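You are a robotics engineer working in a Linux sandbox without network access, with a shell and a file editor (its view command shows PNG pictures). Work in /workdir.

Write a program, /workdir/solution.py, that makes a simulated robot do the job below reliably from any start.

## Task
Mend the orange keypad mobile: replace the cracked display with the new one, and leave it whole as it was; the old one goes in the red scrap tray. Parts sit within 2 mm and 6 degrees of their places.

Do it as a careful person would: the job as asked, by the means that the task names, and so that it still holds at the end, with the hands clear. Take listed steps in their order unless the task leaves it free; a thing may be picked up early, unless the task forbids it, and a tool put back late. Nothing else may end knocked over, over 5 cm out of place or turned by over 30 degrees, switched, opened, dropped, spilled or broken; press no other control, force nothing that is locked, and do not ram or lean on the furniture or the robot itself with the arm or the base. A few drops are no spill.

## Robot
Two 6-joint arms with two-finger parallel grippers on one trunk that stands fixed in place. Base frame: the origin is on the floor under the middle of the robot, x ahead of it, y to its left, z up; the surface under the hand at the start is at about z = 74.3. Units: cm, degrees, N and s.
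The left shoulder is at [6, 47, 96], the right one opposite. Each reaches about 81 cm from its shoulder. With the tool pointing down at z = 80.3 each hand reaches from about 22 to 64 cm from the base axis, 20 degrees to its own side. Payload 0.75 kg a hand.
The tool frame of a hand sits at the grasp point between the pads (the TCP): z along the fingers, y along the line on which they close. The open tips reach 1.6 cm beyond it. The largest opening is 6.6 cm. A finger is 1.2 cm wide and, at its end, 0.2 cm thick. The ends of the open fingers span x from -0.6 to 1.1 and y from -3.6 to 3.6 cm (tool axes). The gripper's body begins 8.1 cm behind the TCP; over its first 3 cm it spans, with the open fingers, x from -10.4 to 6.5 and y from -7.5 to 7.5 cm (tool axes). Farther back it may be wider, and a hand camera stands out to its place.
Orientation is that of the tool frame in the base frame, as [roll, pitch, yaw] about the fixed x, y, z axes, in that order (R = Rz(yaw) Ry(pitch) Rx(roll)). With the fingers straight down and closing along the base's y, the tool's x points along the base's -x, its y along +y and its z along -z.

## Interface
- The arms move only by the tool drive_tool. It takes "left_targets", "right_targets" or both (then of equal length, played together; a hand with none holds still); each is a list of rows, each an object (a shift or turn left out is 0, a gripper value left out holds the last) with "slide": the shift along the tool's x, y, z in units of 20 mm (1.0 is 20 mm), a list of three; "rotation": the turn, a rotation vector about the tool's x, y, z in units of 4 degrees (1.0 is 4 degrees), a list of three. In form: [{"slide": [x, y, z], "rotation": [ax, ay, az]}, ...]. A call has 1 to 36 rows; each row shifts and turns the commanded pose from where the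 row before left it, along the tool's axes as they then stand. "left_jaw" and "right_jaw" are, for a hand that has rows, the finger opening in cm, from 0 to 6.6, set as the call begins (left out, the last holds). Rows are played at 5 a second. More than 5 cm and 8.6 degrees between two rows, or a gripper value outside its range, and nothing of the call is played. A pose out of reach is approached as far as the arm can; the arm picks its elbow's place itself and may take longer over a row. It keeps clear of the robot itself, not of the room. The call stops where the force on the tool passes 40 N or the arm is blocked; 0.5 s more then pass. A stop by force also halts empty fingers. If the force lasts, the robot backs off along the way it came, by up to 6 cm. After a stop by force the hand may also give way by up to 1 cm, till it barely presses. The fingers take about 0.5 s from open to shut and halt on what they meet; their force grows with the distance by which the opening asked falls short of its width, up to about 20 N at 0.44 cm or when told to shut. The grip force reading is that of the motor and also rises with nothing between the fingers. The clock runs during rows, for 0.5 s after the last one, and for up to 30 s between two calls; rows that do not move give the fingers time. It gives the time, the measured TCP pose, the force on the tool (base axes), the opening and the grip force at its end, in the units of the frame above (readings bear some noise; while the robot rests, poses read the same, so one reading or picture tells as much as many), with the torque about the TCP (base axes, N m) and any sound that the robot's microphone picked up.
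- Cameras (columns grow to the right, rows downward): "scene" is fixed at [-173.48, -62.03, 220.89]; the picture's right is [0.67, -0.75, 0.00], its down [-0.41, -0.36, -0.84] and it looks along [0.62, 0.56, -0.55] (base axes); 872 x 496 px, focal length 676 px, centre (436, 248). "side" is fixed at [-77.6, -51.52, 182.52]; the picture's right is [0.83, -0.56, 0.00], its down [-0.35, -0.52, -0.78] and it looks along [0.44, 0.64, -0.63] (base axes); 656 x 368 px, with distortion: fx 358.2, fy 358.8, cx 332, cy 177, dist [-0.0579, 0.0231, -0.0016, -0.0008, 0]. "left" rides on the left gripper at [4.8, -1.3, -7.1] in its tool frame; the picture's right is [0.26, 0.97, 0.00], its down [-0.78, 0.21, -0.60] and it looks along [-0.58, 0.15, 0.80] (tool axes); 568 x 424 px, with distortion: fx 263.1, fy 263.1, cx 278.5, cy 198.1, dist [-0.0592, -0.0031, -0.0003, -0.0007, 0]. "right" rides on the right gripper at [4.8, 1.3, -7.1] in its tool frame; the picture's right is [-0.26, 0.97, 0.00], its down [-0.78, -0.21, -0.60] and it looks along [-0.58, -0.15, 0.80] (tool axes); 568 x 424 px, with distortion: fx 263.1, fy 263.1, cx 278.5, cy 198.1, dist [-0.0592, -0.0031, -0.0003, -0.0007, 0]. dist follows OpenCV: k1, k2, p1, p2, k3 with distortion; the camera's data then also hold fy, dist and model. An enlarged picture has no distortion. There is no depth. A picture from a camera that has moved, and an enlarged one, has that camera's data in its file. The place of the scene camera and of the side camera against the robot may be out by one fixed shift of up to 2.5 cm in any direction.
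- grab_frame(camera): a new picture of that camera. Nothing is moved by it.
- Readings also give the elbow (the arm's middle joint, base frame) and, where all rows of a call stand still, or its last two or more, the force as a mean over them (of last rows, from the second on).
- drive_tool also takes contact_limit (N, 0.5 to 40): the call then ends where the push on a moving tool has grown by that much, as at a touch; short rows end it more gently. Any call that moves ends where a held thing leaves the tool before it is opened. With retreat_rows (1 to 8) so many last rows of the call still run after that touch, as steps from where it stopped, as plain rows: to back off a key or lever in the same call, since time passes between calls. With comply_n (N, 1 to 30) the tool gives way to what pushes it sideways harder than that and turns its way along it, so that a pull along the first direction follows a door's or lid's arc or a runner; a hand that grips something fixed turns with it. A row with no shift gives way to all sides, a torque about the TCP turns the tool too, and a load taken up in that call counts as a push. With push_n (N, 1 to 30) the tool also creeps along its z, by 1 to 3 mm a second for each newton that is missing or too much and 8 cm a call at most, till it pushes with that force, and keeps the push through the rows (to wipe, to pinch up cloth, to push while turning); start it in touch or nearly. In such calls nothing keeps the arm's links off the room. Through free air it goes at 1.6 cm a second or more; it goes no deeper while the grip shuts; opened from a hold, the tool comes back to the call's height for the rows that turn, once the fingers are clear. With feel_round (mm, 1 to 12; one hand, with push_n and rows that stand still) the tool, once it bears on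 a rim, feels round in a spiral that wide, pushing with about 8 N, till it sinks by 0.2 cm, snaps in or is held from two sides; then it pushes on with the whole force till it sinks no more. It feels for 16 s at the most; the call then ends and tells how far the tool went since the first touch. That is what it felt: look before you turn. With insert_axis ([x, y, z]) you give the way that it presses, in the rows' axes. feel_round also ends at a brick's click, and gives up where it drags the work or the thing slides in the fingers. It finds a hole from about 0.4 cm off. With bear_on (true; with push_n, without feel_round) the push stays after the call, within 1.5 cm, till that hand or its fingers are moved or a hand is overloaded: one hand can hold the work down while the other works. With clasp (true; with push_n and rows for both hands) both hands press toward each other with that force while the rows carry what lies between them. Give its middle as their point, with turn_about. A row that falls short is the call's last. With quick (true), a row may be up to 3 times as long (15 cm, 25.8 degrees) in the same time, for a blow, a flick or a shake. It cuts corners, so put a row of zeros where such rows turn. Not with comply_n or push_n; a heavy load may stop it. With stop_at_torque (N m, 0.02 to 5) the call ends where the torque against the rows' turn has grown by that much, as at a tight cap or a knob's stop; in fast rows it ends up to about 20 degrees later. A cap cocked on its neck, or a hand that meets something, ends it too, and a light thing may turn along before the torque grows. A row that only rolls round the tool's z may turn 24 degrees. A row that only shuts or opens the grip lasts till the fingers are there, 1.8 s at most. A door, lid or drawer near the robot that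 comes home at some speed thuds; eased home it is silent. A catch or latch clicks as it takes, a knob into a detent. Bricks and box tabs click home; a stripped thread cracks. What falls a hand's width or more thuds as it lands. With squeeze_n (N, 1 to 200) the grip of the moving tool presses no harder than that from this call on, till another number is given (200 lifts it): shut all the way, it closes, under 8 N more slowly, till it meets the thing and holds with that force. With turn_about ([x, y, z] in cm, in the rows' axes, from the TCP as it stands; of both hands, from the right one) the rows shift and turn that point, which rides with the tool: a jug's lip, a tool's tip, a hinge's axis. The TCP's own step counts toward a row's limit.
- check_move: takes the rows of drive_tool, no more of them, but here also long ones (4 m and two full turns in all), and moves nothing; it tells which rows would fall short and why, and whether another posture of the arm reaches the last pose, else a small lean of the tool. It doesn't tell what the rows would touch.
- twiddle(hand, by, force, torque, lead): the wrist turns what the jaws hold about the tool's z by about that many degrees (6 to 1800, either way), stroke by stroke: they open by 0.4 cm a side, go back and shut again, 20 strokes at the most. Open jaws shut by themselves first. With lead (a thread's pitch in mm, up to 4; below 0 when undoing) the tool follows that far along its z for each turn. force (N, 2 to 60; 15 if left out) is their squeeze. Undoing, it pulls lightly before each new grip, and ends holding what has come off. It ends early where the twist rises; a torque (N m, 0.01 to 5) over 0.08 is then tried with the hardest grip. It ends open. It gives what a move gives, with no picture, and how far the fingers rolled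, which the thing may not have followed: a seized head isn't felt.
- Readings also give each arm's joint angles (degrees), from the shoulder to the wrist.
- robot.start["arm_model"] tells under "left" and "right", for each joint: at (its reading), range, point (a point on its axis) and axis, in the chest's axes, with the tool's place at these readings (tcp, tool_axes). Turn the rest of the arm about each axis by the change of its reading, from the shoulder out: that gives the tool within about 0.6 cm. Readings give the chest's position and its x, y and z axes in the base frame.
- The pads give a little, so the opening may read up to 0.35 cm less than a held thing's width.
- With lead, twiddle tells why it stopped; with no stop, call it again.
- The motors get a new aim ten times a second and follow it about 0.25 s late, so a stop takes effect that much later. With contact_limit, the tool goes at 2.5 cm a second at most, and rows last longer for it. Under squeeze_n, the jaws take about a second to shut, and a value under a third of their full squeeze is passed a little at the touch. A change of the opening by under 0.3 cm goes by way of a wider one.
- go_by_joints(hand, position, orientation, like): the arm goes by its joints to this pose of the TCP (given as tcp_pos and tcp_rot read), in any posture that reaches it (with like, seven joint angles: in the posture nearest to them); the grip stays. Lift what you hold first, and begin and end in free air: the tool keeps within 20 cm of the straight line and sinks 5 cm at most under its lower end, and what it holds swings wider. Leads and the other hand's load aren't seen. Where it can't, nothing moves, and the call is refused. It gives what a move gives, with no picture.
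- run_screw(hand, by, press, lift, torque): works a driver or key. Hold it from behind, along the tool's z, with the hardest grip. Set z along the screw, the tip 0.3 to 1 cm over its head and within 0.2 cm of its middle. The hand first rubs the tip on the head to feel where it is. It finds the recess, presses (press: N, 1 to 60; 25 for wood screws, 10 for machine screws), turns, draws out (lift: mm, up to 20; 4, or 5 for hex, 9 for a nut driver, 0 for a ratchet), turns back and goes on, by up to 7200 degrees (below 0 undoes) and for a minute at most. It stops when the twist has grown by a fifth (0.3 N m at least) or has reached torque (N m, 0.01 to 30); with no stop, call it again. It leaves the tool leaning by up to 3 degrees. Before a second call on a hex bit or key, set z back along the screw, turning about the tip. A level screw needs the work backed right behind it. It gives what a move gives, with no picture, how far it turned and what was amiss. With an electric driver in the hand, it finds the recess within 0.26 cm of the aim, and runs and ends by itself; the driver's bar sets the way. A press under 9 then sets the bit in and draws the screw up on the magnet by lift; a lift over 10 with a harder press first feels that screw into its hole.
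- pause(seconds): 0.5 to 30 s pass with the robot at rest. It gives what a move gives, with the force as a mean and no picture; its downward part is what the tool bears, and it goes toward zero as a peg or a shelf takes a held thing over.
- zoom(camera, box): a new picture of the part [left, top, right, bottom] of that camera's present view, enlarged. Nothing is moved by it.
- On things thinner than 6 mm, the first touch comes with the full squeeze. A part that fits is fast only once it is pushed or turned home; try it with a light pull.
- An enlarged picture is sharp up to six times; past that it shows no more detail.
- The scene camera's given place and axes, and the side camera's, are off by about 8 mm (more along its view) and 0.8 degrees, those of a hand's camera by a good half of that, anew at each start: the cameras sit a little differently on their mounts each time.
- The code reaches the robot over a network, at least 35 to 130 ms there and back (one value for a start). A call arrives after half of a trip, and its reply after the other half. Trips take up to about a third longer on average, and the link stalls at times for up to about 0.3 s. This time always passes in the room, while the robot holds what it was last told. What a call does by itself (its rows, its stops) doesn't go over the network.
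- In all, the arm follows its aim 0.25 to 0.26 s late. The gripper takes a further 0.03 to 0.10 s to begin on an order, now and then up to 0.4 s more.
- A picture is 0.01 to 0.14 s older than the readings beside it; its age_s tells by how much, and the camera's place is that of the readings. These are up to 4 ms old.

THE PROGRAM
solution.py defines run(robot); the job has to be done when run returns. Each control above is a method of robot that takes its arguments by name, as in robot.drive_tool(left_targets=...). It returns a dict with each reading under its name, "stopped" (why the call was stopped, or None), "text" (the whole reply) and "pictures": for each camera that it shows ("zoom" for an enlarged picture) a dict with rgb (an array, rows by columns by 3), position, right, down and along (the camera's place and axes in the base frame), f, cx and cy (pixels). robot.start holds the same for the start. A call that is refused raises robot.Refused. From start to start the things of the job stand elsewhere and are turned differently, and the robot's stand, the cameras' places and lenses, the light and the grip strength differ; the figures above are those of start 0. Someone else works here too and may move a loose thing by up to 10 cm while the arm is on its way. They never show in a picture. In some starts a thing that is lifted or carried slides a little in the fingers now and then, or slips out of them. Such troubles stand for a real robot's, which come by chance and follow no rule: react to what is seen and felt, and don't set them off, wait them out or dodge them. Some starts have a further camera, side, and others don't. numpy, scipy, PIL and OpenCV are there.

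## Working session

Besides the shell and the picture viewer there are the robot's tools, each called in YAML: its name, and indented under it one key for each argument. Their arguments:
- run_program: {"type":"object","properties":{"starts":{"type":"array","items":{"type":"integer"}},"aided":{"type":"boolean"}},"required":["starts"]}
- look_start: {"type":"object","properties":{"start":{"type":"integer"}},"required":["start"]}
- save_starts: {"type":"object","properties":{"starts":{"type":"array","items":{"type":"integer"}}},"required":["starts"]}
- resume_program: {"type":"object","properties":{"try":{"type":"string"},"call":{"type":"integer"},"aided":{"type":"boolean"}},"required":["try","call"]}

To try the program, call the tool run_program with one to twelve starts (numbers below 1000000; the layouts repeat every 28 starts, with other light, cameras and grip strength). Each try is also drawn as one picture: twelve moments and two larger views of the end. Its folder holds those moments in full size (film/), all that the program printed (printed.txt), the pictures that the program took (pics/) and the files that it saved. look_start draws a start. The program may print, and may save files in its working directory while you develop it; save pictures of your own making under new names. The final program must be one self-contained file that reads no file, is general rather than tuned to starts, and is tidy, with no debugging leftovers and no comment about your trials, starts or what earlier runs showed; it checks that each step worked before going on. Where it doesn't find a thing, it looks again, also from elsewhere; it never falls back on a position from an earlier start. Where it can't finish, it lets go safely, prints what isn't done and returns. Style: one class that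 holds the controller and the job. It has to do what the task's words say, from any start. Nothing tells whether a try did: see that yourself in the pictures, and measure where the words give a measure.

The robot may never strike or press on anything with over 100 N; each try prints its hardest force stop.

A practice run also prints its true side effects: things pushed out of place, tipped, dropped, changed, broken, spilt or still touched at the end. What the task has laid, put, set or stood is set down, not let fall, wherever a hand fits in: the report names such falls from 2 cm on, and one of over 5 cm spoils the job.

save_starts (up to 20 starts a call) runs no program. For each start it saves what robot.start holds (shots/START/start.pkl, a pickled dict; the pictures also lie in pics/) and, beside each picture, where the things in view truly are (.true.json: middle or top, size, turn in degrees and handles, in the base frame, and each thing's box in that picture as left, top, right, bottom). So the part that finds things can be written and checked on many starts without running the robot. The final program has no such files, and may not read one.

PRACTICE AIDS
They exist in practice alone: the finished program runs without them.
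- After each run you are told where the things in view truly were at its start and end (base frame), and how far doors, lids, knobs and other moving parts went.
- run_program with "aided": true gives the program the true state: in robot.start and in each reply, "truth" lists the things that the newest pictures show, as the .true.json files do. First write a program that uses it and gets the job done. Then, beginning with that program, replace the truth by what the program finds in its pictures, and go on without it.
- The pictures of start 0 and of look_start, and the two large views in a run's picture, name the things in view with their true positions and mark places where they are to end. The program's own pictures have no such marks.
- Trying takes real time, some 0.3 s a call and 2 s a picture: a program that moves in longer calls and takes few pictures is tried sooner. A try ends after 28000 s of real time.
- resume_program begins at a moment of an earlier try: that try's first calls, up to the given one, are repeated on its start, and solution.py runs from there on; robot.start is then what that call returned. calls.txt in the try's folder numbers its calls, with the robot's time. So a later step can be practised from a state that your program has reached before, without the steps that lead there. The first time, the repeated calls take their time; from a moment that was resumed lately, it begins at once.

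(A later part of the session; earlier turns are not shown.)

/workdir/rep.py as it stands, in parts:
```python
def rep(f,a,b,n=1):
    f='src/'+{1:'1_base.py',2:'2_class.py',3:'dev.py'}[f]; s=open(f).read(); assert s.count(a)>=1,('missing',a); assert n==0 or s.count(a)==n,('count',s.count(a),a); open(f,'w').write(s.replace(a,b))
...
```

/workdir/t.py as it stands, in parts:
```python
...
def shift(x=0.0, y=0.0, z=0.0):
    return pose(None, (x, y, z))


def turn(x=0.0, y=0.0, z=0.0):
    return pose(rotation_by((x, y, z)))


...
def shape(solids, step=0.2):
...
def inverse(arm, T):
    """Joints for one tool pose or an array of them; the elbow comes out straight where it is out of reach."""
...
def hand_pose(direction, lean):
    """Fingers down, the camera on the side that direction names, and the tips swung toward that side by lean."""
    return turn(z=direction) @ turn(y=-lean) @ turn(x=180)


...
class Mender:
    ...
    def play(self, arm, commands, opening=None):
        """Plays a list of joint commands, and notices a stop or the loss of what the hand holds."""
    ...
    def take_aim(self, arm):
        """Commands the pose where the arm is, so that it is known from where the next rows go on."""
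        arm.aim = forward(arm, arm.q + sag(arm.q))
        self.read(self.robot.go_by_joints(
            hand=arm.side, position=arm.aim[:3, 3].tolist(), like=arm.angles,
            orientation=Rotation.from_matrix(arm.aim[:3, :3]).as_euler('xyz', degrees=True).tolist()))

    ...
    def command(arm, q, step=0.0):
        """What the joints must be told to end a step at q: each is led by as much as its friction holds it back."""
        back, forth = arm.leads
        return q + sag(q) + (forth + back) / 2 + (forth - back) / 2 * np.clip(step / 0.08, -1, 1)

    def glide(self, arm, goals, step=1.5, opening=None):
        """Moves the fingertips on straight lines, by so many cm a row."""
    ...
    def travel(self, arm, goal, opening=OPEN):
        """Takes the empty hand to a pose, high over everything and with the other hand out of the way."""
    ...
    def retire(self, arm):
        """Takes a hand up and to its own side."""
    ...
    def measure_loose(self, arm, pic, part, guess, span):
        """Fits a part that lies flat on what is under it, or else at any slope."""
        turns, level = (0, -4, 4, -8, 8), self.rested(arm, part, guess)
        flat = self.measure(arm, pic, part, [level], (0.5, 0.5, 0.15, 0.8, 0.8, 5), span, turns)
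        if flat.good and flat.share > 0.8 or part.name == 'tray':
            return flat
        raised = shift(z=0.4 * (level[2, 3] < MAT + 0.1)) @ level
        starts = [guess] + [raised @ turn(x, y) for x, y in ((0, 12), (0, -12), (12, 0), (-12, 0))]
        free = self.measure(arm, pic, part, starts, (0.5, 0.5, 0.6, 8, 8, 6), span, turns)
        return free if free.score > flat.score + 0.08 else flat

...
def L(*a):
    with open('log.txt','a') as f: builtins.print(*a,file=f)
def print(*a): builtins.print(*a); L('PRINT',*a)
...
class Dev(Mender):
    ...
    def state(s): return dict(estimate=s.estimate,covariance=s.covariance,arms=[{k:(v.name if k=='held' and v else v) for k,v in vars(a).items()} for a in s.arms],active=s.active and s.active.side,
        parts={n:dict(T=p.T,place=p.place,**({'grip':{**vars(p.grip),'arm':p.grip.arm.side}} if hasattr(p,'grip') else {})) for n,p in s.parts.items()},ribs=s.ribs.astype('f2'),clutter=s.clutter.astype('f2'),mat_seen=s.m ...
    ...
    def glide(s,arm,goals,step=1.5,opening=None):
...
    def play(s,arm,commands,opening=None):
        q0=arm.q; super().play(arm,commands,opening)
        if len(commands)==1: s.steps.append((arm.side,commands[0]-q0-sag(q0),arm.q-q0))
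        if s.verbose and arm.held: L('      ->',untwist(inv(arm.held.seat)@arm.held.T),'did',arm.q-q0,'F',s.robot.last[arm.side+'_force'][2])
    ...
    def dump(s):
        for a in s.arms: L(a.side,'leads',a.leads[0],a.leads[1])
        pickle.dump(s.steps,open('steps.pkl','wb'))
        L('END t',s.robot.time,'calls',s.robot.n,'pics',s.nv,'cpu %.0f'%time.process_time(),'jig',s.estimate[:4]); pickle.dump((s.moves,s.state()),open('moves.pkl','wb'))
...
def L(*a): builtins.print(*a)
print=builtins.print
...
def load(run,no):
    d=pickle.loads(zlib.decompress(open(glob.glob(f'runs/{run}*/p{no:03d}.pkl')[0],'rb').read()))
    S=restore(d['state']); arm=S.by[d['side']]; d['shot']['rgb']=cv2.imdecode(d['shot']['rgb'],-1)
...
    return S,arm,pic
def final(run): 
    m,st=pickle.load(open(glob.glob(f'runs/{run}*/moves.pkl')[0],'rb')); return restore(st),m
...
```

```bash
cd /workdir && cat src/dev.py src/off.py build.sh off.sh rep.py
```

```text
# ================= development wrapper
import pickle,time,builtins,traceback
np.set_printoptions(precision=2,suppress=True,linewidth=220)
def L(*a):
    with open('log.txt','a') as f: builtins.print(*a,file=f)
def print(*a): builtins.print(*a); L('PRINT',*a)
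WORDS=(('cover','back cover'),('frame','middle frame'),('board','main board'),('battery','battery'),('speaker','speaker'),('camera','camera module'),('old','cracked'),('new','new display'),('shell','front shell'),('tray','scrap tray'))
class Spy:
    def __init__(s,r): s.r=r; s.start=r.start; s.Refused=r.Refused; s.n=0; s.last=r.start; s.time=0; s.truth=r.start.get('truth'); s.shot=None
    def __getattr__(s,name):
        f=getattr(s.r,name)
        def call(**k):
            s.n+=1; r=f(**k); s.time=r.get('time',s.time)
            if name in ('grab_frame','zoom'): s.shot=list(r['pictures'].values())[0]; s.truth=r.get('truth')
            else: s.last=r
            extra=[l[:250] for l in r['text'].split('\n') if l.startswith(('heard','stopped','row')) ]
            if r.get('stopped') or extra: L('  !',s.time,r.get('stopped'),extra)
            return r
        return call
def overlay(pic,scene,moving,text):
    im=np.clip(pic.rgb,0,255).astype(np.uint8).copy()
    for c in cv2.findContours(pic.hidden,cv2.RETR_LIST,cv2.CHAIN_APPROX_SIMPLE)[0]: cv2.polylines(im,[c],True,(120,120,0))
    e=visible_edges(pic,scene,moving)
    if len(e.X):
        r,found,_=edge_offsets(pic,e,2)
        for uv,g in zip(e.uv,found&(abs(r)<1)): cv2.circle(im,tuple(int(v) for v in uv.round()),1,(0,255,0) if g else (255,0,255),-1)
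    cv2.putText(im,text,(3,14),0,.5,(255,255,0)); return im
class Dev(Mender):
    def __init__(s,robot):
        s.nv=0; s.moves=[]; s.origin=None; super().__init__(Spy(robot))
        t=s.true().get('shell'); s.origin=t and t['centre']
    def true(s):
        tr=s.robot.truth; out={}
        for t in (tr.get('things',[]) if isinstance(tr,dict) else tr or []):
            for key,word in WORDS:
                if 'centre' in t and word in t['name']: out[key]=t
        return out
    def T(s,name):
        t=s.true().get(name); o=s.origin
        if not t or not o: return ''
        return f"TRUE {o[1]-t['centre'][1]:.1f},{t['centre'][0]-o[0]:.1f} z{t['foot_top_z'][0]-76.3:.1f}..{t['foot_top_z'][1]-76.3:.1f} y{t['yaw']+90:.0f} t{t.get('tilt')}"
    def state(s): return dict(estimate=s.estimate,covariance=s.covariance,arms=[{k:(v.name if k=='held' and v else v) for k,v in vars(a).items()} for a in s.arms],active=s.active and s.active.side,
        parts={n:dict(T=p.T,place=p.place,**({'grip':{**vars(p.grip),'arm':p.grip.arm.side}} if hasattr(p,'grip') else {})) for n,p in s.parts.items()},ribs=s.ribs.astype('f2'),clutter=s.clutter.astype('f2'),mat_seen=s.mat_seen,off_mat=s.off_mat,clicks=s.clicks)
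    def photograph(s,arm,box=None):
        pic=super().photograph(arm,box); s.nv+=1; pic.no=s.nv; shot=dict(s.robot.shot); shot['rgb']=cv2.imencode('.png',shot['rgb'])[1]
        import zlib; open(f'p{s.nv:03d}.pkl','wb').write(zlib.compress(pickle.dumps(dict(shot=shot,side=arm.side,state=s.state(),truth=s.true(),origin=s.origin)),1))
        return pic
    def save(s,pic,scene,moving,tag): cv2.imwrite(f'v{pic.no:03d}{tag}.jpg',overlay(pic,scene,moving,f'{pic.no} {tag}')[:,:,::-1])
    def fix(s,arm,pic,span=.3,guess=None):
        before=s.tip(arm); ok=super().fix(arm,pic,span,guess); sc=s.scene(s.view(arm)); mv=[0]+[i+1 for i,p in enumerate(s.known()) if p.place=='seat']
        e=visible_edges(pic,sc,mv); n=0
        if len(e.X): r,f,_=edge_offsets(pic,e,2); n=int((f&(abs(r)<1)).sum())
        L(f'   p{pic.no} fix',arm.side[0],'ok' if ok else 'FAILED',f'{n}/{len(e.X)} jump',gap(before,s.tip(arm)),'tip',s.tip(arm)[:3,3]); s.save(pic,sc,mv,'fix'); return ok
    def measure(s,arm,pic,part,*a,**k):
        f=super().measure(arm,pic,part,*a,**k); sc=s.scene(s.view(arm),but=part)
        L(f'   p{pic.no} see {part.name}','ok' if f.good else 'BAD',f'sh{f.share:.2f} n{f.count} col{f.colours:.2f}',untwist(f.pose),'d',untwist(inv(part.T)@f.pose),s.T(part.name)); s.save(pic,sc+[(part.shape,f.T)],[len(sc)],part.name); return f
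    def calibrate(s,arm):
        m=arm.mount; ok=super().calibrate(arm); L('mount',arm.side,ok,arm.mount[:3,3]-m[:3,3]); return ok
    def glide(s,arm,goals,step=1.5,opening=None):
        q0=arm.q; super().glide(arm,goals,step,opening); e=gap(goals[-1],s.tip(arm))
        s.moves.append((arm.side,step,bool(arm.held),q0,s.joints(arm,goals[-1]),arm.q,inverse(arm,arm.aim),e))
    def play(s,arm,commands,opening=None):
        q0=arm.q; super().play(arm,commands,opening)
        if len(commands)==1: s.steps.append((arm.side,commands[0]-q0-sag(q0),arm.q-q0))
        if s.verbose and arm.held: L('      ->',untwist(inv(arm.held.seat)@arm.held.T),'did',arm.q-q0,'F',s.robot.last[arm.side+'_force'][2])
    steps=[]
    verbose=False
    def insert(s,arm):
        L('  insert',s.robot.time); s.verbose=True
        try: return super().insert(arm)
        finally: s.verbose=False
    def pick(s,part,grip):
        L(f'== pick {part.name} from {part.place} t={s.robot.time} call {s.robot.n} cpu {time.process_time():.0f}',grip.arm.side,'at',grip.T[:3,3],'dir %.0f lean %.0f cost %.1f'%(heading(grip.T),np.degrees(np.arcsin(grip.T[2,0])),grip.cost))
        ok=super().pick(part,grip); a=grip.arm
        if ok: L('  held w',a.opening,'grasp off',untwist(grip.T@a.grasp),'clicks',s.clicks)
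        return ok
    def relax(s,arm,opening=None,rows=3):
        super().relax(arm,opening,rows)
        if opening==0: L('  shut w',arm.opening,'tip',s.tip(arm)[:3,3])
    def settle(s,arm,goal,*a,**k):
        n=s.robot.n; m=super().settle(arm,goal,*a,**k); L('     settle',s.robot.n-n,gap(goal,s.tip(arm))); return m
    def carry(s,arm,goal): L('  carry to',untwist(goal)); super().carry(arm,goal)
    def let_go(s,arm,place): L('  let go',untwist(arm.held.T),'F',s.robot.last[arm.side+'_force']); super().let_go(arm,place)
    def bear_down(s,arm,d): super().bear_down(arm,d); L('  bear',d,'tip',s.tip(arm)[:3,3],'F',s.robot.last[arm.side+'_force'],'clicks',s.clicks)
    def dump(s):
        for a in s.arms: L(a.side,'leads',a.leads[0],a.leads[1])
        pickle.dump(s.steps,open('steps.pkl','wb'))
        L('END t',s.robot.time,'calls',s.robot.n,'pics',s.nv,'cpu %.0f'%time.process_time(),'jig',s.estimate[:4]); pickle.dump((s.moves,s.state()),open('moves.pkl','wb'))
def run(robot):
    S=Dev(robot)
    try: S.work()
    except Exception: print(traceback.format_exc())
    finally: S.dump()
import zlib,glob,sys
def L(*a): builtins.print(*a)
print=builtins.print
def restore(st,start=0):
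    d=pickle.load(open(f'shots/{start}/start.pkl','rb'))
    S=Mender(Record(start=d,Refused=ValueError)); S.estimate=st['estimate']; S.covariance=st['covariance']
    for a,b in zip(S.arms,st['arms']): a.__dict__.update(b); a.held=a.held and S.parts[a.held]
    by={a.side:a for a in S.arms}; S.active=by.get(st['active']); S.by=by
    for n,p in st['parts'].items():
        S.parts[n].__dict__.update(p)
        if 'grip' in p: S.parts[n].grip=Record(**{**p['grip'],'arm':by[p['grip']['arm']]})
    S.clutter=st['clutter'].astype('f4'); S.ribs=st.get('ribs',st['clutter']*np.nan).astype('f4'); S.mat_seen=st['mat_seen']; S.off_mat=st.get('off_mat',S.off_mat); S.clicks=st['clicks']
    return S
def load(run,no):
    d=pickle.loads(zlib.decompress(open(glob.glob(f'runs/{run}*/p{no:03d}.pkl')[0],'rb').read()))
    S=restore(d['state']); arm=S.by[d['side']]; d['shot']['rgb']=cv2.imdecode(d['shot']['rgb'],-1)
    pic=picture(d['shot'],arm.gain,S.scene(S.view(arm))); pic.hidden=finger_mask(pic,arm.mount,arm.opening); pic.raw=d['shot']['rgb']; pic.truth=d['truth']; pic.origin=d['origin']; pic.no=no
    return S,arm,pic
def final(run): 
    m,st=pickle.load(open(glob.glob(f'runs/{run}*/moves.pkl')[0],'rb')); return restore(st),m
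def rect(pic,T,z,xr,yr,s=80,step=1):
    xs=np.arange(xr[0],xr[1],1/s); ys=np.arange(yr[1],yr[0],-1/s)
    im=np.clip(sample(pic.rgb,project(pic,apply(T,np.stack([*np.meshgrid(xs,ys),np.full((len(ys),len(xs)),z)],-1)))),0,255).astype('u1')
    for x in np.arange(np.ceil(xr[0]),xr[1],step):
        u=int(round((x-xr[0])*s)); im[::6,min(u,im.shape[1]-1)]=(255,0,0); cv2.putText(im,f'{x:g}',(u+2,11),0,.4,(255,255,0))
    for y in np.arange(np.ceil(yr[0]+1e-6),yr[1],step):
        v=int(round((yr[1]-y)*s)); im[min(v,len(im)-1),::6]=(255,0,0); cv2.putText(im,f'{y:g}',(2,v-2),0,.4,(255,255,0))
    return im
def tile(ims,cols,out='m.png'):
    h=max(i.shape[0] for i in ims);w=max(i.shape[1] for i in ims); rows=(len(ims)+cols-1)//cols
    M=np.zeros((rows*h,cols*w,3),np.uint8)
    for k,i in enumerate(ims): M[k//cols*h:k//cols*h+i.shape[0],k%cols*w:k%cols*w+i.shape[1]]=i
    cv2.imwrite(out,M[:,:,::-1])
def mapimg(S,extra=(),s=2,text=''):
    H=S.heights(extra=extra,surroundings=False); im=np.zeros(H.shape+(3,),'u1'); c=np.fmax(S.clutter,S.ribs)
    im[np.isnan(c)]=(40,40,40); im[c<.3]=(60,110,170); im[c>=.3]=(150,60,60); im[S.off_mat>0]//=2
    m=H>MAT+.05; im[m]=np.clip(120+(H[m,None]+2)*30,0,255)
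    im=cv2.resize(im[::-1],None,fx=s,fy=s,interpolation=0); cv2.putText(im,text,(3,14),0,.5,(255,255,0)); return im
def residuals(pic,S,arm,part,T):
    """mean outward residual (cm) of each solid's edges, by side, with xy/yaw refitted at the known height"""
    view=S.view(arm); others=S.scene(view,but=part); k=len(others)
    f=refine(pic,others+[(part.shape,view@T)],[k],view@T,(.2,.2,.001,.01,.01,2),(6,4,2)); sc=others+[(part.shape,f.T)]
    e=visible_edges(pic,sc,[k]); r,found,_=edge_offsets(pic,e,5); P=apply(inv(f.T),e.X); sh=part.shape
    i=norm(P[:,None]-sh.points[None],axis=2).argmin(1); out=np.cross(sh.directions[i],[0,0,1.])
    px=((project(pic,e.X+1e-3*out@f.T[:3,:3].T)-e.uv)*e.normal).sum(1)*1e3; d=r/px; res={}
    for o in np.unique(sh.owners[i]):
        for name,v in (('+x',(1,0,0)),('-x',(-1,0,0)),('+y',(0,1,0)),('-y',(0,-1,0))):
            m=(sh.owners[i]==o)&(out@np.array(v)>.7)&found
            if m.sum()>1: res[f'{o}{name}']=round(float(np.median(d[m])),3)
    return res,overlay(pic,sc,[k],str(pic.no))
# sh build.sh [final | extra.py]
if [ "$1" = final ]; then cat src/1_base.py src/2_class.py > solution.py; else cat src/1_base.py src/2_class.py src/dev.py $1 > solution.py; fi
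python3 -m py_compile solution.py
cat src/1_base.py src/2_class.py src/dev.py src/off.py > t.py; cat >> t.py; python3 t.py
def rep(f,a,b,n=1):
    f='src/'+{1:'1_base.py',2:'2_class.py',3:'dev.py'}[f]; s=open(f).read(); assert s.count(a)>=1,('missing',a); assert n==0 or s.count(a)==n,('count',s.count(a),a); open(f,'w').write(s.replace(a,b))
def meth(name,new,f='src/2_class.py',ind='    '):
    import re
    s=open(f).read(); m=re.search(r'^%sdef %s\(.*?(?=^%s(def |@|# ---)|^\S|\Z)'%(ind,name,ind),s,re.S|re.M) if ind else re.search(r'^def %s\(.*?\n(?=^\S)'%name,s,re.S|re.M)
    old=m.group(0); tail=old[len(old.rstrip('\n')):]
    open(f,'w').write(s[:m.start()]+(new.strip('\n')+tail if new else '')+s[m.end():])
def func(name,new): meth(name,new,'src/1_base.py','')
```

```bash
cd /workdir && python3 - <<'E'
from rep import *
rep(2,"""        starts = [guess] + [raised @ turn(x, y) for x, y in ((0, 12), (0, -12), (12, 0), (-12, 0))]
""","""        slopes = (12, 25) if part.shape.high[0] < 1 else (12,)
        starts = [guess] + [raised @ turn(x * s, y * s) for s in slopes for x, y in ((0, 1), (0, -1), (1, 0), (-1, 0))]
""")
E
sh build.sh && cat > lg.sh <<'E'
# sh lg.sh RUN : compact log
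grep -E '^==|PRINT|END|  !' runs/$1*/log.txt | sed 's/  */ /g' | cut -c1-170
E
```

```text
(no output)
```

run_program:
  starts: [0]
  aided: true

```text
start 0: the program ran to its end; ended at 227 s after 145 calls; force stops 0; side effects: none; picture: runs/027_start0/film.png
truly, at the start (base frame, cm): new display middle [51.1, -11.9, 75.1], turned -89.0 degrees; front shell middle [45.0, 4.0, 76.9], turned -90.0 degrees; grey middle frame middle [45.0, 4.0, 77.3], turned -90.0 degrees; orange back cover middle [45.0, 4.0, 78.2], turned -90.0 degrees; red scrap tray top [38.8, -16.1, 74.7], turned 89.0 degrees; red scrap tray middle [38.8, -16.1, 75.5], turned 89.0 degrees; white spray pump middle [28.5, -34.3, 78.7], turned -90.0 degrees; yellow cloth middle [46.0, -37.5, 75.5]; phone repair leaflet middle [71.2, -4.8, 87.3], turned -91.0 degrees
truly, at the end (base frame, cm): new display middle [51.1, -11.9, 75.1], turned -89.0 degrees; blue main board middle [45.0, 4.0, 77.4], turned -90.0 degrees; green phone battery middle [40.6, 6.1, 76.3], turned -90.0 degrees; black speaker box middle [40.2, 0.8, 75.8], turned -92.0 degrees; camera module middle [44.1, -1.4, 77.8], turned -65.0 degrees; front shell middle [45.0, 4.0, 76.9], turned -90.0 degrees; grey middle frame middle [36.3, 4.7, 75.0], turned -91.0 degrees; orange back cover middle [36.3, 4.7, 75.9], turned -91.0 degrees; red scrap tray top [38.8, -16.1, 74.7], turned 89.0 degrees; white spray pump middle [28.5, -34.3, 78.7], turned -90.0 degrees; yellow cloth middle [46.0, -37.5, 75.5]; red scrap tray middle [38.8, -16.1, 75.5], turned 89.0 degrees
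Trying again: the phone does not look as it should.
Trying again: the phone does not look as it should.
Trying again: the phone does not look as it should.
Trying again: the phone does not look as it should.
Trying again: the phone does not look as it should.
Trying again: the phone does not look as it should.
Trying again: the phone does not look as it should.
Trying again: the phone does not look as it should.
Trying again: the phone does not look as it should.
Trying again: the phone does not look as it should.
Trying again: the phone does not look as it should.
Trying again: the phone does not look as it should.
Trying again: the phone does not look as it should.
Trying again: the phone does not look as it should.
Not finished: the battery could not be brought to the mat. Not in place: back cover, cracked display, new display.
```

```bash
cd /workdir && sed 's/  */ /g' runs/027*/log.txt | cut -c1-200 | head -80
```

```text
mount left True [-0.38 -0.09 -0.16]
 p3 fix l ok 790/831 jump [-0.37 0.08 0.53 0.11 -1.84 1.3 ] tip [-1.74 0.43 16.66]
 p4 fix l ok 749/799 jump [ 0.1 -0.02 -0.04 0.19 0.11 -0.04] tip [1.89 0.99 8.23]
mount right False [0. 0. 0.]
mount right True [-0.54 0.17 -0.59]
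 p9 fix r ok 725/727 jump [ 0.16 0.38 -0.15 0.77 0.32 -2.05] tip [ 2.49 -8.25 14.94]
 p10 fix r ok 648/650 jump [-0.06 0.17 0.12 -0.32 0.13 -0.01] tip [ 1.07 -0.65 7.88]
 p11 fix r ok 449/482 jump [ 0.18 -0.05 -0.03 -0.01 0.22 -0.11] tip [21.15 1.66 14.05]
 p12 see tray ok sh0.95 n54 col0.32 [20.09 -6.22 -2.07 -0.07 -0.06 -1.24] d [ 0.09 0.03 -0.07 -0.07 -0.06 -1.24] TRUE 20.1,-6.2 z-2.0..0.4 y179 t0
 p13 see new ok sh0.46 n75 col0.85 [15.76 6.19 -2.04 -0.15 -0.18 5.47] d [ 0.01 -0.06 -0.04 -0.15 -0.18 5.47] TRUE 15.9,6.1 z-2.0..-0.3 y1 t13
 p13 see new ok sh0.98 n159 col0.93 [ 15.92 6.08 -1.66 -0.19 -12.61 1.24] d [ 0.17 -0.17 0.34 -0.19 -12.61 1.24] TRUE 15.9,6.1 z-2.0..-0.3 y1 t13
 p13 see new BAD sh0.27 n49 col0.57 [ 15.86 6.18 -1.97 0.08 0.07 -174.29] d [ 0.11 -0.07 0.03 0.08 0.07 -174.29] TRUE 15.9,6.1 z-2.0..-0.3 y1 t13
 p13 see new ok sh0.50 n91 col0.64 [ 15.92 6.07 -1.63 19.39 -0.56 -177.67] d [ 0.17 -0.18 0.37 19.39 -0.56 -177.67] TRUE 15.9,6.1 z-2.0..-0.3 y1 t13
 p14 fix r ok 323/344 jump [ 0.23 -0.04 0.01 -0.03 -0.04 -0.12] tip [ 20.91 -13.17 14.15]
 p15 fix r ok 233/241 jump [ 0.05 -0.11 -0.07 -0.18 0.02 0.1 ] tip [ 6.86 -15.73 14.62]
 p16 fix l ok 513/514 jump [ 0.12 -0.07 0.01 0.09 -0.07 -0.04] tip [ -4.6 -10.58 14.73]
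 p17 fix l ok 620/650 jump [-0.07 -0.07 -0.07 -0.05 0.09 0.06] tip [-9.24 8.23 14.86]
== pick cover from seat t=87.3 call 40 cpu 34 left at [0. 0. 0.4] dir 0 lean 15 cost 0.0
 p18 fix l ok 689/695 jump [ 0.04 0.04 0.04 0.11 0.06 -0.02] tip [ 0.19 -0.14 3.86]
 settle 7 [-0.02 -0.14 -0.47 -0.49 0.32 -0.14]
 shut w 5.36 tip [-0.03 0.01 1.45]
 ! 103.1 None ['heard: pop, pop']
 p19 see cover ok sh1.00 n467 col0.44 [ 0.31 0.25 3.38 0.25 0.09 -0.38] d [ 0.01 0. -0.04 0.17 0.12 -0.05] TRUE 0.3,0.2 z3.4..4.3 y0 t0
 held w 5.36 grasp off [ 0.04 -0.01 0.41 0.55 -0.2 0.17] clicks 0
 carry to [-1.5 -8.75 -2. 0. 0. 0. ]
 p20 fix l FAILED 31/121 jump [0. 0. 0. 0. 0. 0.] tip [-1.11 -8.71 0.27]
 p21 see cover ok sh1.00 n468 col0.39 [-1.07 -8.71 0.29 0.45 0.4 -0.29] d [-0. 0. 0.01 0.11 0.89 -0.02] TRUE -1.0,-8.8 z0.2..1.2 y0 t1
 settle 12 [ 0.8 0.07 1.01 4.68 3.14 -0.01]
 let go [-0.7 -8.68 -1.05 4.68 3.14 -0.01] F [-3.8, 6.8, 16.8]
 p22 see cover ok sh1.00 n488 col0.54 [-0.69 -8.72 -0.89 0.15 -0.02 -1.19] d [-0. -0.03 0.16 -4.49 -3.21 -1.17] TRUE -0.7,-8.7 z-0.9..0.0 y-1 t0
== pick battery from seat t=122.8 call 72 cpu 37 left at [0. 0. 0.69] dir 0 lean 15 cost 0.0
 p23 fix l FAILED 58/404 jump [0. 0. 0. 0. 0. 0.] tip [-3.15 0.16 3.37]
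 p24 fix l FAILED 132/471 jump [0. 0. 0. 0. 0. 0.] tip [-3.15 0.16 3.37]
PRINT Trying again: the phone does not look as it should.
== pick battery from seat t=131.5 call 77 cpu 41 left at [0. 0. 0.69] dir 0 lean 15 cost 0.0
 p25 fix l FAILED 65/410 jump [0. 0. 0. 0. 0. 0.] tip [-2.7 0.15 3.68]
 p26 fix l FAILED 112/503 jump [0. 0. 0. 0. 0. 0.] tip [-2.7 0.15 3.68]
PRINT Trying again: the phone does not look as it should.
== pick battery from seat t=138.4 call 82 cpu 45 left at [0. 0. 0.69] dir 0 lean 15 cost 0.0
 p27 fix l FAILED 93/398 jump [0. 0. 0. 0. 0. 0.] tip [-2.85 0.17 3.25]
 p28 fix l FAILED 143/484 jump [0. 0. 0. 0. 0. 0.] tip [-2.85 0.17 3.25]
PRINT Trying again: the phone does not look as it should.
== pick battery from seat t=145.0 call 87 cpu 48 left at [0. 0. 0.69] dir 0 lean 15 cost 0.0
 p29 fix l FAILED 103/413 jump [0. 0. 0. 0. 0. 0.] tip [-2.66 0.17 3.44]
 p30 fix l FAILED 164/497 jump [0. 0. 0. 0. 0. 0.] tip [-2.66 0.17 3.44]
PRINT Trying again: the phone does not look as it should.
== pick battery from seat t=152.0 call 92 cpu 51 left at [0. 0. 0.69] dir 0 lean 15 cost 0.0
 p31 fix l FAILED 43/406 jump [0. 0. 0. 0. 0. 0.] tip [-2.78 -0.06 3.7 ]
 p32 fix l FAILED 137/491 jump [0. 0. 0. 0. 0. 0.] tip [-2.78 -0.06 3.7 ]
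PRINT Trying again: the phone does not look as it should.
== pick battery from seat t=158.9 call 97 cpu 55 left at [0. 0. 0.69] dir 0 lean 15 cost 0.0
 p33 fix l FAILED 49/404 jump [0. 0. 0. 0. 0. 0.] tip [-2.78 -0.07 3.45]
 p34 fix l FAILED 145/486 jump [0. 0. 0. 0. 0. 0.] tip [-2.78 -0.07 3.45]
PRINT Trying again: the phone does not look as it should.
== pick battery from seat t=166.0 call 102 cpu 58 left at [0. 0. 0.69] dir 0 lean 15 cost 0.0
 p35 fix l FAILED 26/408 jump [0. 0. 0. 0. 0. 0.] tip [-2.71 0.04 3.43]
 p36 fix l FAILED 156/486 jump [0. 0. 0. 0. 0. 0.] tip [-2.71 0.04 3.43]
PRINT Trying again: the phone does not look as it should.
== pick battery from seat t=172.9 call 107 cpu 61 left at [0. 0. 0.69] dir 0 lean 15 cost 0.0
 p37 fix l FAILED 64/409 jump [0. 0. 0. 0. 0. 0.] tip [-2.81 0.05 3.66]
 p38 fix l FAILED 78/485 jump [0. 0. 0. 0. 0. 0.] tip [-2.81 0.05 3.66]
PRINT Trying again: the phone does not look as it should.
== pick battery from seat t=179.5 call 112 cpu 65 left at [0. 0. 0.69] dir 0 lean 15 cost 0.0
 p39 fix l FAILED 95/422 jump [0. 0. 0. 0. 0. 0.] tip [-2.59 -0.05 3.64]
 p40 fix l FAILED 154/509 jump [0. 0. 0. 0. 0. 0.] tip [-2.59 -0.05 3.64]
PRINT Trying again: the phone does not look as it should.
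== pick battery from seat t=186.5 call 117 cpu 68 left at [0. 0. 0.69] dir 0 lean 15 cost 0.0
 p41 fix l FAILED 115/424 jump [0. 0. 0. 0. 0. 0.] tip [-2.63 -0.03 3.88]
 p42 fix l FAILED 171/511 jump [0. 0. 0. 0. 0. 0.] tip [-2.63 -0.03 3.88]
PRINT Trying again: the phone does not look as it should.
== pick battery from seat t=193.5 call 122 cpu 71 left at [0. 0. 0.69] dir 0 lean 15 cost 0.0
 p43 fix l FAILED 64/438 jump [0. 0. 0. 0. 0. 0.] tip [-2.51 0.27 3.48]
 p44 fix l FAILED 146/539 jump [0. 0. 0. 0. 0. 0.] tip [-2.51 0.27 3.48]
PRINT Trying again: the phone does not look as it should.
== pick battery from seat t=200.6 call 127 cpu 75 left at [0. 0. 0.69] dir 0 lean 15 cost 0.0
 p45 fix l FAILED 62/415 jump [0. 0. 0. 0. 0. 0.] tip [-2.64 0.25 3.44]
 p46 fix l FAILED 146/509 jump [0. 0. 0. 0. 0. 0.] tip [-2.64 0.25 3.44]
PRINT Trying again: the phone does not look as it should.
== pick battery from seat t=207.7 call 132 cpu 78 left at [0. 0. 0.69] dir 0 lean 15 cost 0.0
 p47 fix l FAILED 47/410 jump [0. 0. 0. 0. 0. 0.] tip [-2.8 0.1 3.64]
```

View /workdir/runs/027_start0/film.png

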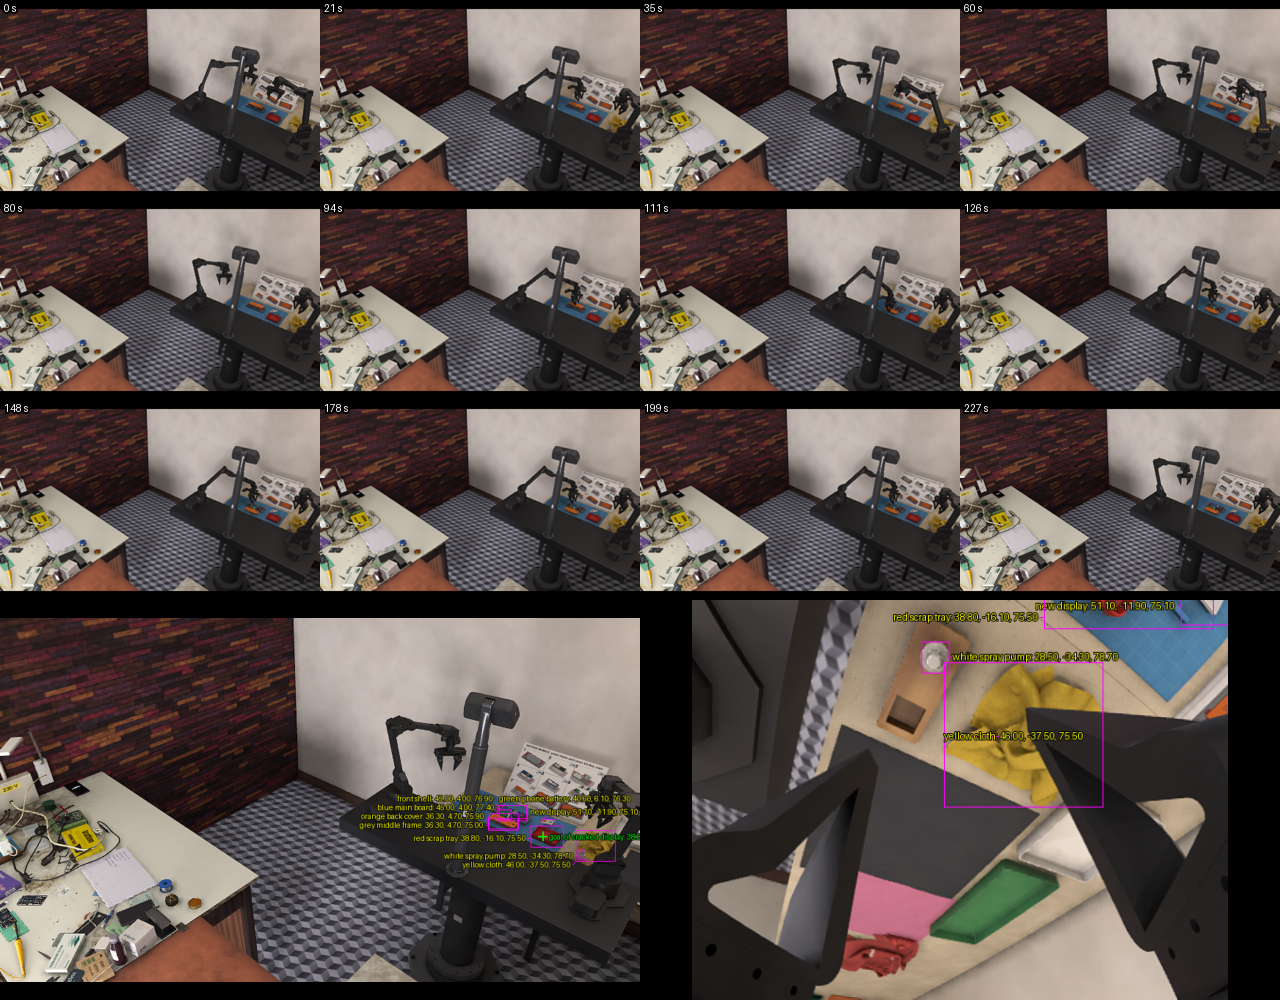

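```bash
cd /workdir && sh off.sh <<'E'
st=pickle.load(open(glob.glob('runs/027*/steps.pkl')[0],'rb'))
for s in st[:22]: print(s[0][0],'cmd',s[1],'did',s[2])
S,m=final('027')
for x in m[12:24]: print(x[0][0],x[1],x[2],'want',x[4]-x[3],'miss',x[5]-x[4],'e',x[7])
E
sed -n 40,62p runs/027*/calls.txt | cut -c1-200
```

```text
l cmd [ 0.   -0.01 -0.03  0.45 -0.96  0.49] did [ 0.05 -0.01  0.06  0.25 -0.83  0.52]
l cmd [ 0.   -0.01 -0.03 -0.51  0.42 -0.26] did [-0.02 -0.05  0.07 -0.23 -0.26 -0.18]
l cmd [ 0.   -0.01 -0.03 -0.01  0.71  0.2 ] did [-0.03  0.03 -0.1   0.01  0.56 -0.04]
l cmd [ 0.   -0.01 -0.03  0.35 -0.42  0.01] did [ 0.01  0.04 -0.22  0.34 -0.18 -0.01]
l cmd [ 0.   -0.01 -0.03 -0.49  0.59  0.01] did [-0.01 -0.05 -0.39 -0.28  0.8  -0.04]
l cmd [ 0.    1.38 -0.03 -0.04 -0.01  0.01] did [ 0.01  1.03 -0.18 -0.12  0.01  0.12]
l cmd [ 0.03  0.02  0.    1.65 -1.19 -1.4 ] did [-0.33 -0.02 -0.03  1.   -0.31 -0.69]
l cmd [ 0.03  0.02  0.    2.05 -1.11 -2.01] did [-0.43 -0.1  -0.02  1.56 -0.2  -1.51]
l cmd [ 0.03  0.02 -0.    2.17 -1.16 -2.07] did [-0.44  0.05 -0.18  1.62 -0.34 -1.36]
l cmd [ 0.03  0.02 -0.    2.34 -0.78 -2.43] did [-0.47 -0.06 -0.06  1.75 -0.09 -1.77]
l cmd [ 0.03  0.02 -0.    2.41 -0.23 -2.35] did [-0.46 -0.08 -0.    1.75 -0.08 -1.75]
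l cmd [ 0.03  0.02  0.    2.46 -0.75 -2.21] did [-0.35 -0.03 -0.06  1.29 -0.02 -1.3 ]
l cmd [ 0.03  1.49  0.    0.2  -0.24 -0.23] did [-0.14  0.24 -0.19  0.55 -0.08 -0.83]
l cmd [ 0.03  1.49  0.    0.2  -0.24 -0.23] did [ 0.04  0.07 -0.15 -0.11  0.15  0.11]
l cmd [ 0.03  1.64  0.    0.2  -0.24 -0.23] did [ 0.03  0.16 -0.1  -0.02 -0.06  0.05]
l cmd [ 0.03  1.64  0.    0.2  -0.24 -0.23] did [ 0.    0.04 -0.09  0.    0.04 -0.  ]
l cmd [ 0.03  1.79  0.    0.2  -0.24 -0.23] did [-0.01 -0.    0.05 -0.03 -0.18  0.1 ]
l cmd [-0.64 -1.09  1.07 -0.6  -1.23  0.71] did [-0.45 -0.21  0.81 -0.44 -1.39  0.4 ]
l cmd [ 0.33  1.17  1.14 -0.77  0.48  1.  ] did [ 0.3   0.91  0.16 -0.76  0.23  1.19]
l cmd [-0.48 -1.82  1.57 -0.59 -0.98  0.33] did [-0.29 -0.51  0.96 -0.47 -1.    0.44]
l cmd [ 0.2   0.62  0.78 -0.71  1.32  0.46] did [ 0.01 -0.07  0.5  -0.57  0.9   0.11]
l cmd [ 0.08  1.2  -0.25 -0.76  0.33  1.3 ] did [-0.03  0.53 -0.15 -0.6   0.13  1.14]
l 2.5 False want [-23.14  35.08 -30.74 -11.6  -15.16 -63.01] miss [ 0.33 -0.02 -0.16  0.01  0.13  0.68] e [-0.13  0.24  0.1   0.21 -0.04 -0.36]
l 2.5 False want [ 22.88  19.62 -29.11 -17.64   9.19  25.95] miss [ 0.05 -0.21  0.33  0.32 -0.3  -0.05] e [-0.16  0.06 -0.02  0.25  0.25  0.17]
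l 2.5 False want [-17.63   9.36   0.19  16.09  -7.89 -20.5 ] miss [-0.21  0.35 -0.56  0.01  0.6  -0.13] e [ 0.15 -0.18 -0.08 -0.33  0.23 -0.2 ]
l 0.5 False want [ 0.25  0.09  1.02 -0.25 -1.43  0.42] miss [-0.14 -0.12 -0.09  0.25 -0.05 -0.36] e [ 0.11  0.02  0.16  0.26 -0.01  0.12]
l 0.5 False want [ 0.14  0.92  0.38 -0.4  -1.02  0.64] miss [-0.05  0.1   0.54 -0.15 -0.37 -0.13] e [-0.08 -0.2  -0.36 -0.31  0.11  0.21]
l 0.3 True want [-0.   -1.01 -0.29  0.18  1.27 -0.34] miss [-0.06  0.45 -0.58  0.22  0.04 -0.07] e [ 0.11  0.12 -0.16  0.18  0.08 -0.08]
l 0.3 True want [ 0.   -0.96 -0.37  0.17  1.31 -0.34] miss [ 0.02  0.67 -1.03 -0.17  0.41  0.26] e [ 0.19  0.13 -0.13 -0.1  -0.11 -0.25]
l 1.3 True want [ -5.86 -10.15  27.77  -2.43 -18.26  -1.33] miss [-0.26 -0.25 -0.5  -0.04  0.17  0.01] e [ 0.43  0.03  0.46  0.33 -0.48 -0.27]
l 0.5 True want [ 0.54  1.7   1.19 -1.86 -2.63  2.05] miss [-0.46 -0.47 -0.59  0.29  0.99 -0.4 ] e [ 0.41 -0.21  0.63 -0.   -0.05 -0.48]
l 0.5 False want [ 0.   -2.36 -0.11  0.36  2.44 -0.47] miss [ 0.09  0.37 -0.3   0.3   0.27 -0.47] e [-0.11  0.1  -0.21 -0.13  0.37  0.34]
l 2.5 False want [ 10.89   4.83 -16.67  -6.88  13.91  12.48] miss [ 0.42  0.14  0.41 -0.27 -0.39  0.17] e [-0.33  0.16 -0.32 -0.22 -0.04  0.45]
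l 0.5 False want [ 0.   -0.46 -0.18  0.1   0.61 -0.18] miss [ 0.03  0.37 -0.56  0.36  0.28 -0.58] e [-0.03  0.17 -0.1  -0.02  0.28  0.38]
40 87.6 s grab_frame
41 91.9 s drive_tool
42 92.0 s zoom
43 93.9 s drive_tool
44 95.3 s drive_tool
45 96.2 s drive_tool
46 97.0 s drive_tool
47 97.7 s drive_tool
48 98.5 s drive_tool
49 99.2 s drive_tool
50 100.0 s drive_tool
51 101.6 s drive_tool
52 103.1 s drive_tool
53 104.7 s drive_tool
54 104.8 s zoom
55 108.4 s drive_tool
56 108.5 s grab_frame
57 109.0 s zoom
58 110.9 s drive_tool
59 111.7 s drive_tool
60 112.5 s drive_tool
61 113.2 s drive_tool
62 114.1 s drive_tool
```

```bash
cd /workdir && sh off.sh <<'E'
for r in ('026',):
  st=pickle.load(open(glob.glob(f'runs/{r}*/steps.pkl')[0],'rb'))
  for s in st[:110]: print(s[0][0],' '.join(f'{c:5.2f}>{d:5.2f}|' for c,d in zip(s[1],s[2])))
E
```

```text
l  0.00>-0.01|  0.01> 0.03| -0.01>-0.07| -0.01>-0.00| -0.49>-0.12|  0.00>-0.11|
l  0.00> 0.01|  1.42> 0.42| -0.01> 0.09| -0.01>-0.04|  0.01>-0.36|  0.00> 0.12|
l  0.00>-0.01|  1.14> 0.28| -0.01> 0.00| -0.01> 0.03|  0.01>-0.02|  0.00>-0.08|
l -0.00> 0.04|  1.38> 0.44| -0.02>-0.06|  0.01>-0.07|  0.04>-0.08| -0.01> 0.16|
l -0.33>-0.15|  1.47> 0.54| -1.22>-0.44|  0.52> 0.33| -0.60>-0.69|  0.40> 0.47|
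l -0.00> 0.04|  0.01> 0.07| -0.03>-0.06|  0.66> 0.71| -0.76>-0.34|  0.00> 0.02|
l -0.00>-0.01|  0.01>-0.08| -0.03> 0.12| -0.66>-0.62|  0.01>-0.36|  0.00>-0.04|
l -0.00>-0.00|  1.42> 0.48| -0.03>-0.07| -0.01> 0.02|  0.01>-0.14|  0.00>-0.04|
l -0.00>-0.00|  1.12> 0.16| -0.03> 0.01| -0.01> 0.01|  0.01>-0.03|  0.00> 0.03|
l  0.00> 0.02|  1.41> 0.27| -0.02> 0.42|  0.01>-0.02|  0.03>-0.33| -0.00> 0.02|
l  0.00>-0.02|  1.24> 0.17| -0.02>-0.03|  0.01> 0.06|  0.03>-0.06| -0.00>-0.03|
l  0.00> 0.01|  1.09> 0.01| -0.02> 0.04|  0.01>-0.01|  0.03>-0.05| -0.00> 0.02|
r  0.01> 0.00|  0.03> 0.09| -0.03>-0.07|  0.66> 0.23|  0.03>-0.10| -0.38>-0.01|
r  0.01>-0.01|  0.03> 0.03| -0.03> 0.50|  0.47> 0.36|  0.54>-0.19| -0.42>-0.66|
r  0.01> 0.02|  1.43> 0.21| -0.03> 0.60| -0.02> 0.02|  0.10>-0.40|  0.06>-0.06|
r  0.01>-0.02|  0.04>-0.01| -0.06> 0.00| -0.04>-0.30| -1.14>-0.83| -0.25>-0.00|
r  0.01> 0.01|  1.43> 0.11| -0.06> 0.49| -0.04> 0.19|  0.10>-0.74|  0.04>-0.15|
r -0.27>-0.03|  1.33> 0.28| -1.04>-0.13| -0.65>-0.59| -0.98>-1.30| -0.05> 0.05|
r  0.01>-0.02|  0.04> 0.01| -0.06>-0.04| -0.62>-0.68|  0.13> 0.09|  0.49> 0.33|
r  0.01> 0.02|  0.04> 0.02| -0.06>-0.08|  0.61> 0.32| -0.33>-0.07| -0.17>-0.04|
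r  0.01> 0.01|  1.47> 0.56| -0.06>-0.24|  0.03> 0.05|  0.12> 0.02|  0.05> 0.02|
r  0.01> 0.01|  0.07>-0.22| -0.09> 1.08|  0.03> 0.13| -1.52>-2.18| -0.45>-0.41|
l  0.41> 0.09|  1.44> 0.56| -0.64>-0.35| -0.49>-0.06| -1.17>-0.83|  0.60> 0.16|
l  0.01> 0.02| -0.00> 0.05|  0.00>-0.06| -0.02>-0.04| -0.53>-0.11|  0.01> 0.14|
l  0.01> 0.01|  1.21> 0.22|  0.00> 0.14| -0.02>-0.03| -0.00>-0.21|  0.01> 0.09|
l  0.00>-0.00|  1.09> 0.15| -0.03> 0.04| -0.01>-0.01|  0.03>-0.20|  0.00>-0.06|
l  0.00>-0.03| -0.02>-0.03| -0.03> 0.19| -0.01> 0.07| -0.66>-0.90| -0.28>-0.13|
l  0.00>-0.02| -0.02>-0.05| -0.03> 0.45| -0.01> 0.01|  0.62>-0.12|  0.01>-0.05|
l  0.00> 0.00|  1.10>-0.06| -0.03> 0.50| -0.01>-0.02|  0.17>-0.31|  0.01>-0.01|
l -0.00>-0.03|  1.33> 0.26| -0.04> 0.01|  0.01> 0.07|  0.19>-0.08| -0.00>-0.15|
l -0.00> 0.00|  1.06> 0.00| -0.04> 0.00|  0.01> 0.00|  0.19> 0.00| -0.00> 0.00|
l -0.00> 0.03|  1.21> 0.04| -0.04>-0.07|  0.01>-0.12|  0.19> 0.11| -0.00> 0.13|
l -0.00> 0.01|  1.36> 0.01| -0.04>-0.01|  0.01>-0.00|  0.19> 0.01| -0.00> 0.01|
r -0.41>-0.07|  1.56> 0.66| -0.86>-0.18|  0.35> 0.35| -0.27>-0.47| -0.37>-0.52|
r  0.00>-0.04|  0.07>-0.07| -0.12> 0.51| -0.28>-0.04| -0.98>-0.99|  0.06>-0.10|
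r  0.00> 0.00|  0.07>-0.15| -0.12> 0.72|  0.38> 0.19| -0.47>-1.06| -0.19>-0.10|
r -0.80>-0.07|  1.37> 0.40| -1.05>-0.33|  0.90> 0.20|  0.10>-0.08| -1.73>-0.63|
r -0.01>-0.02|  0.04>-0.05| -0.12>-0.07| -0.38>-0.50| -1.08>-0.62|  0.03> 0.32|
r -0.01> 0.13|  1.34> 0.14| -0.11>-0.05|  0.09>-0.29|  0.19>-0.30|  0.03> 0.83|
r -0.01> 0.01|  1.23> 0.05| -0.12>-0.07|  0.09>-0.01|  0.19> 0.04|  0.03> 0.31|
r -0.01>-0.00|  1.36> 0.04| -0.11>-0.05|  0.09> 0.00|  0.19> 0.03|  0.03> 0.29|
r -0.01> 0.01|  1.50> 0.12| -0.11>-0.21|  0.09>-0.15|  0.19> 0.23|  0.03> 0.44|
r -0.02>-0.02|  0.04> 0.17| -0.12>-0.02| -0.45>-0.30| -0.21> 0.15|  0.35> 0.08|
r -0.02>-0.02|  0.04> 0.01| -0.12>-0.35|  0.08> 0.03| -0.44> 0.20|  0.03>-0.01|
r -0.02> 0.00|  1.48> 0.41| -0.12> 0.11|  0.08> 0.00|  0.08>-0.17|  0.03> 0.08|
r -0.02> 0.05|  1.23> 0.14| -0.12> 0.02|  0.08> 0.03|  0.08> 0.06|  0.03> 0.03|
r -0.03>-0.08|  0.04> 0.17| -0.15>-0.07| -0.34>-0.21| -0.41>-0.16|  0.04> 0.00|
r -0.03> 0.03|  0.04> 0.06| -0.15>-0.11|  0.50> 0.12|  0.56> 0.17| -0.27> 0.08|
r -0.03> 0.03|  1.46> 0.10| -0.15> 0.16|  0.10>-0.01|  0.10>-0.14|  0.00> 0.09|
r -0.03> 0.01|  1.46> 0.14| -0.15> 0.12|  0.10>-0.03|  0.10>-0.31|  0.00>-0.11|
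r -0.03> 0.01|  1.31> 0.02| -0.15> 0.05|  0.10> 0.00|  0.10>-0.06|  0.00>-0.01|
r -0.03> 0.01|  1.43> 0.16| -0.15>-0.06|  0.10> 0.01|  0.10>-0.10|  0.00>-0.01|
r -0.03> 0.00|  1.31> 0.00| -0.15> 0.00|  0.10> 0.00|  0.10> 0.00|  0.00> 0.00|
r -0.03>-0.04|  1.46>-0.04| -0.15> 0.16|  0.10> 0.17|  0.10>-0.26|  0.00>-0.04|
r -0.04> 0.01|  0.02> 0.06| -0.15> 0.09| -0.64>-0.48| -0.38>-0.16|  0.60> 0.71|
r -0.04>-0.02|  1.20> 0.34| -0.15>-0.09|  0.09> 0.13|  0.11>-0.20| -0.06>-0.04|
```

```bash
cd /workdir && cat > src/x_hold.py <<'E'
def run(robot):
    S=Dev(robot); rec=[]
    arm=S.arms[0]; S.estimate[:2]=45,4
    for a in S.arms: S.take_aim(a); S.retire(a)
    def note(tag):
        r=S.robot.last; rec.append((tag,S.robot.time,inverse(arm,arm.aim),arm.q.copy(),np.r_[r['left_force'],r['left_moment']]))
    S.travel(arm,shift(0,0,6)@hand_pose(0,15)); note('go')
    S.glide(arm,[shift(0,0,5)@hand_pose(0,15)],.5); note('down')
    L(S.robot.last['text'])
    c=S.command(arm,arm.q)
    for i in range(8): S.play(arm,[c]); note('hold')
    for i in range(24): S.play(arm,[c+np.eye(6)[5]*(-1)**i]); note('roll')
    for i in range(16): S.play(arm,[c+np.eye(6)[4]*(-1)**i*.7]); note('pitch')
    for i in range(6): S.play(arm,[c]); note('hold')
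    for i in range(14): S.play(arm,[c+np.eye(6)[1]*.15*i]); note('sh')
    for i in range(14): S.play(arm,[c+np.eye(6)[1]*(1.95-.3*i)]); note('sh')
    for i in range(8): S.play(arm,[c+np.eye(6)[2]*.2*i]); note('el')
    for i in range(14): S.play(arm,[c+np.eye(6)[2]*(1.4-.2*i)]); note('el')
    pickle.dump((rec,S.state()),open('rec.pkl','wb'))
E
sh build.sh src/x_hold.py
```

```text
(no output)
```

run_program:
  starts: [0]
  aided: true

```text
start 0: the program ran to its end; ended at 92 s after 110 calls; force stops 0; side effects: none; picture: runs/028_start0/film.png
truly, at the start (base frame, cm): new display middle [51.1, -11.9, 75.1], turned -89.0 degrees; front shell middle [45.0, 4.0, 76.9], turned -90.0 degrees; grey middle frame middle [45.0, 4.0, 77.3], turned -90.0 degrees; orange back cover middle [45.0, 4.0, 78.2], turned -90.0 degrees; red scrap tray top [38.8, -16.1, 74.7], turned 89.0 degrees; red scrap tray middle [38.8, -16.1, 75.5], turned 89.0 degrees; white spray pump middle [28.5, -34.3, 78.7], turned -90.0 degrees; yellow cloth middle [46.0, -37.5, 75.5]; phone repair leaflet middle [71.2, -4.8, 87.3], turned -91.0 degrees
truly, at the end (base frame, cm): new display middle [51.1, -11.9, 75.1], turned -89.0 degrees; front shell middle [45.0, 4.0, 76.9], turned -90.0 degrees; grey middle frame middle [45.0, 4.0, 77.3], turned -90.0 degrees; orange back cover middle [45.0, 4.0, 78.2], turned -90.0 degrees; red scrap tray top [38.8, -16.1, 74.7], turned 89.0 degrees; white spray pump middle [28.5, -34.3, 78.7], turned -90.0 degrees; red scrap tray middle [38.8, -16.1, 75.5], turned 89.0 degrees; phone repair leaflet middle [71.2, -4.8, 87.3], turned -91.0 degrees; yellow cloth middle [46.0, -37.5, 75.5]
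```

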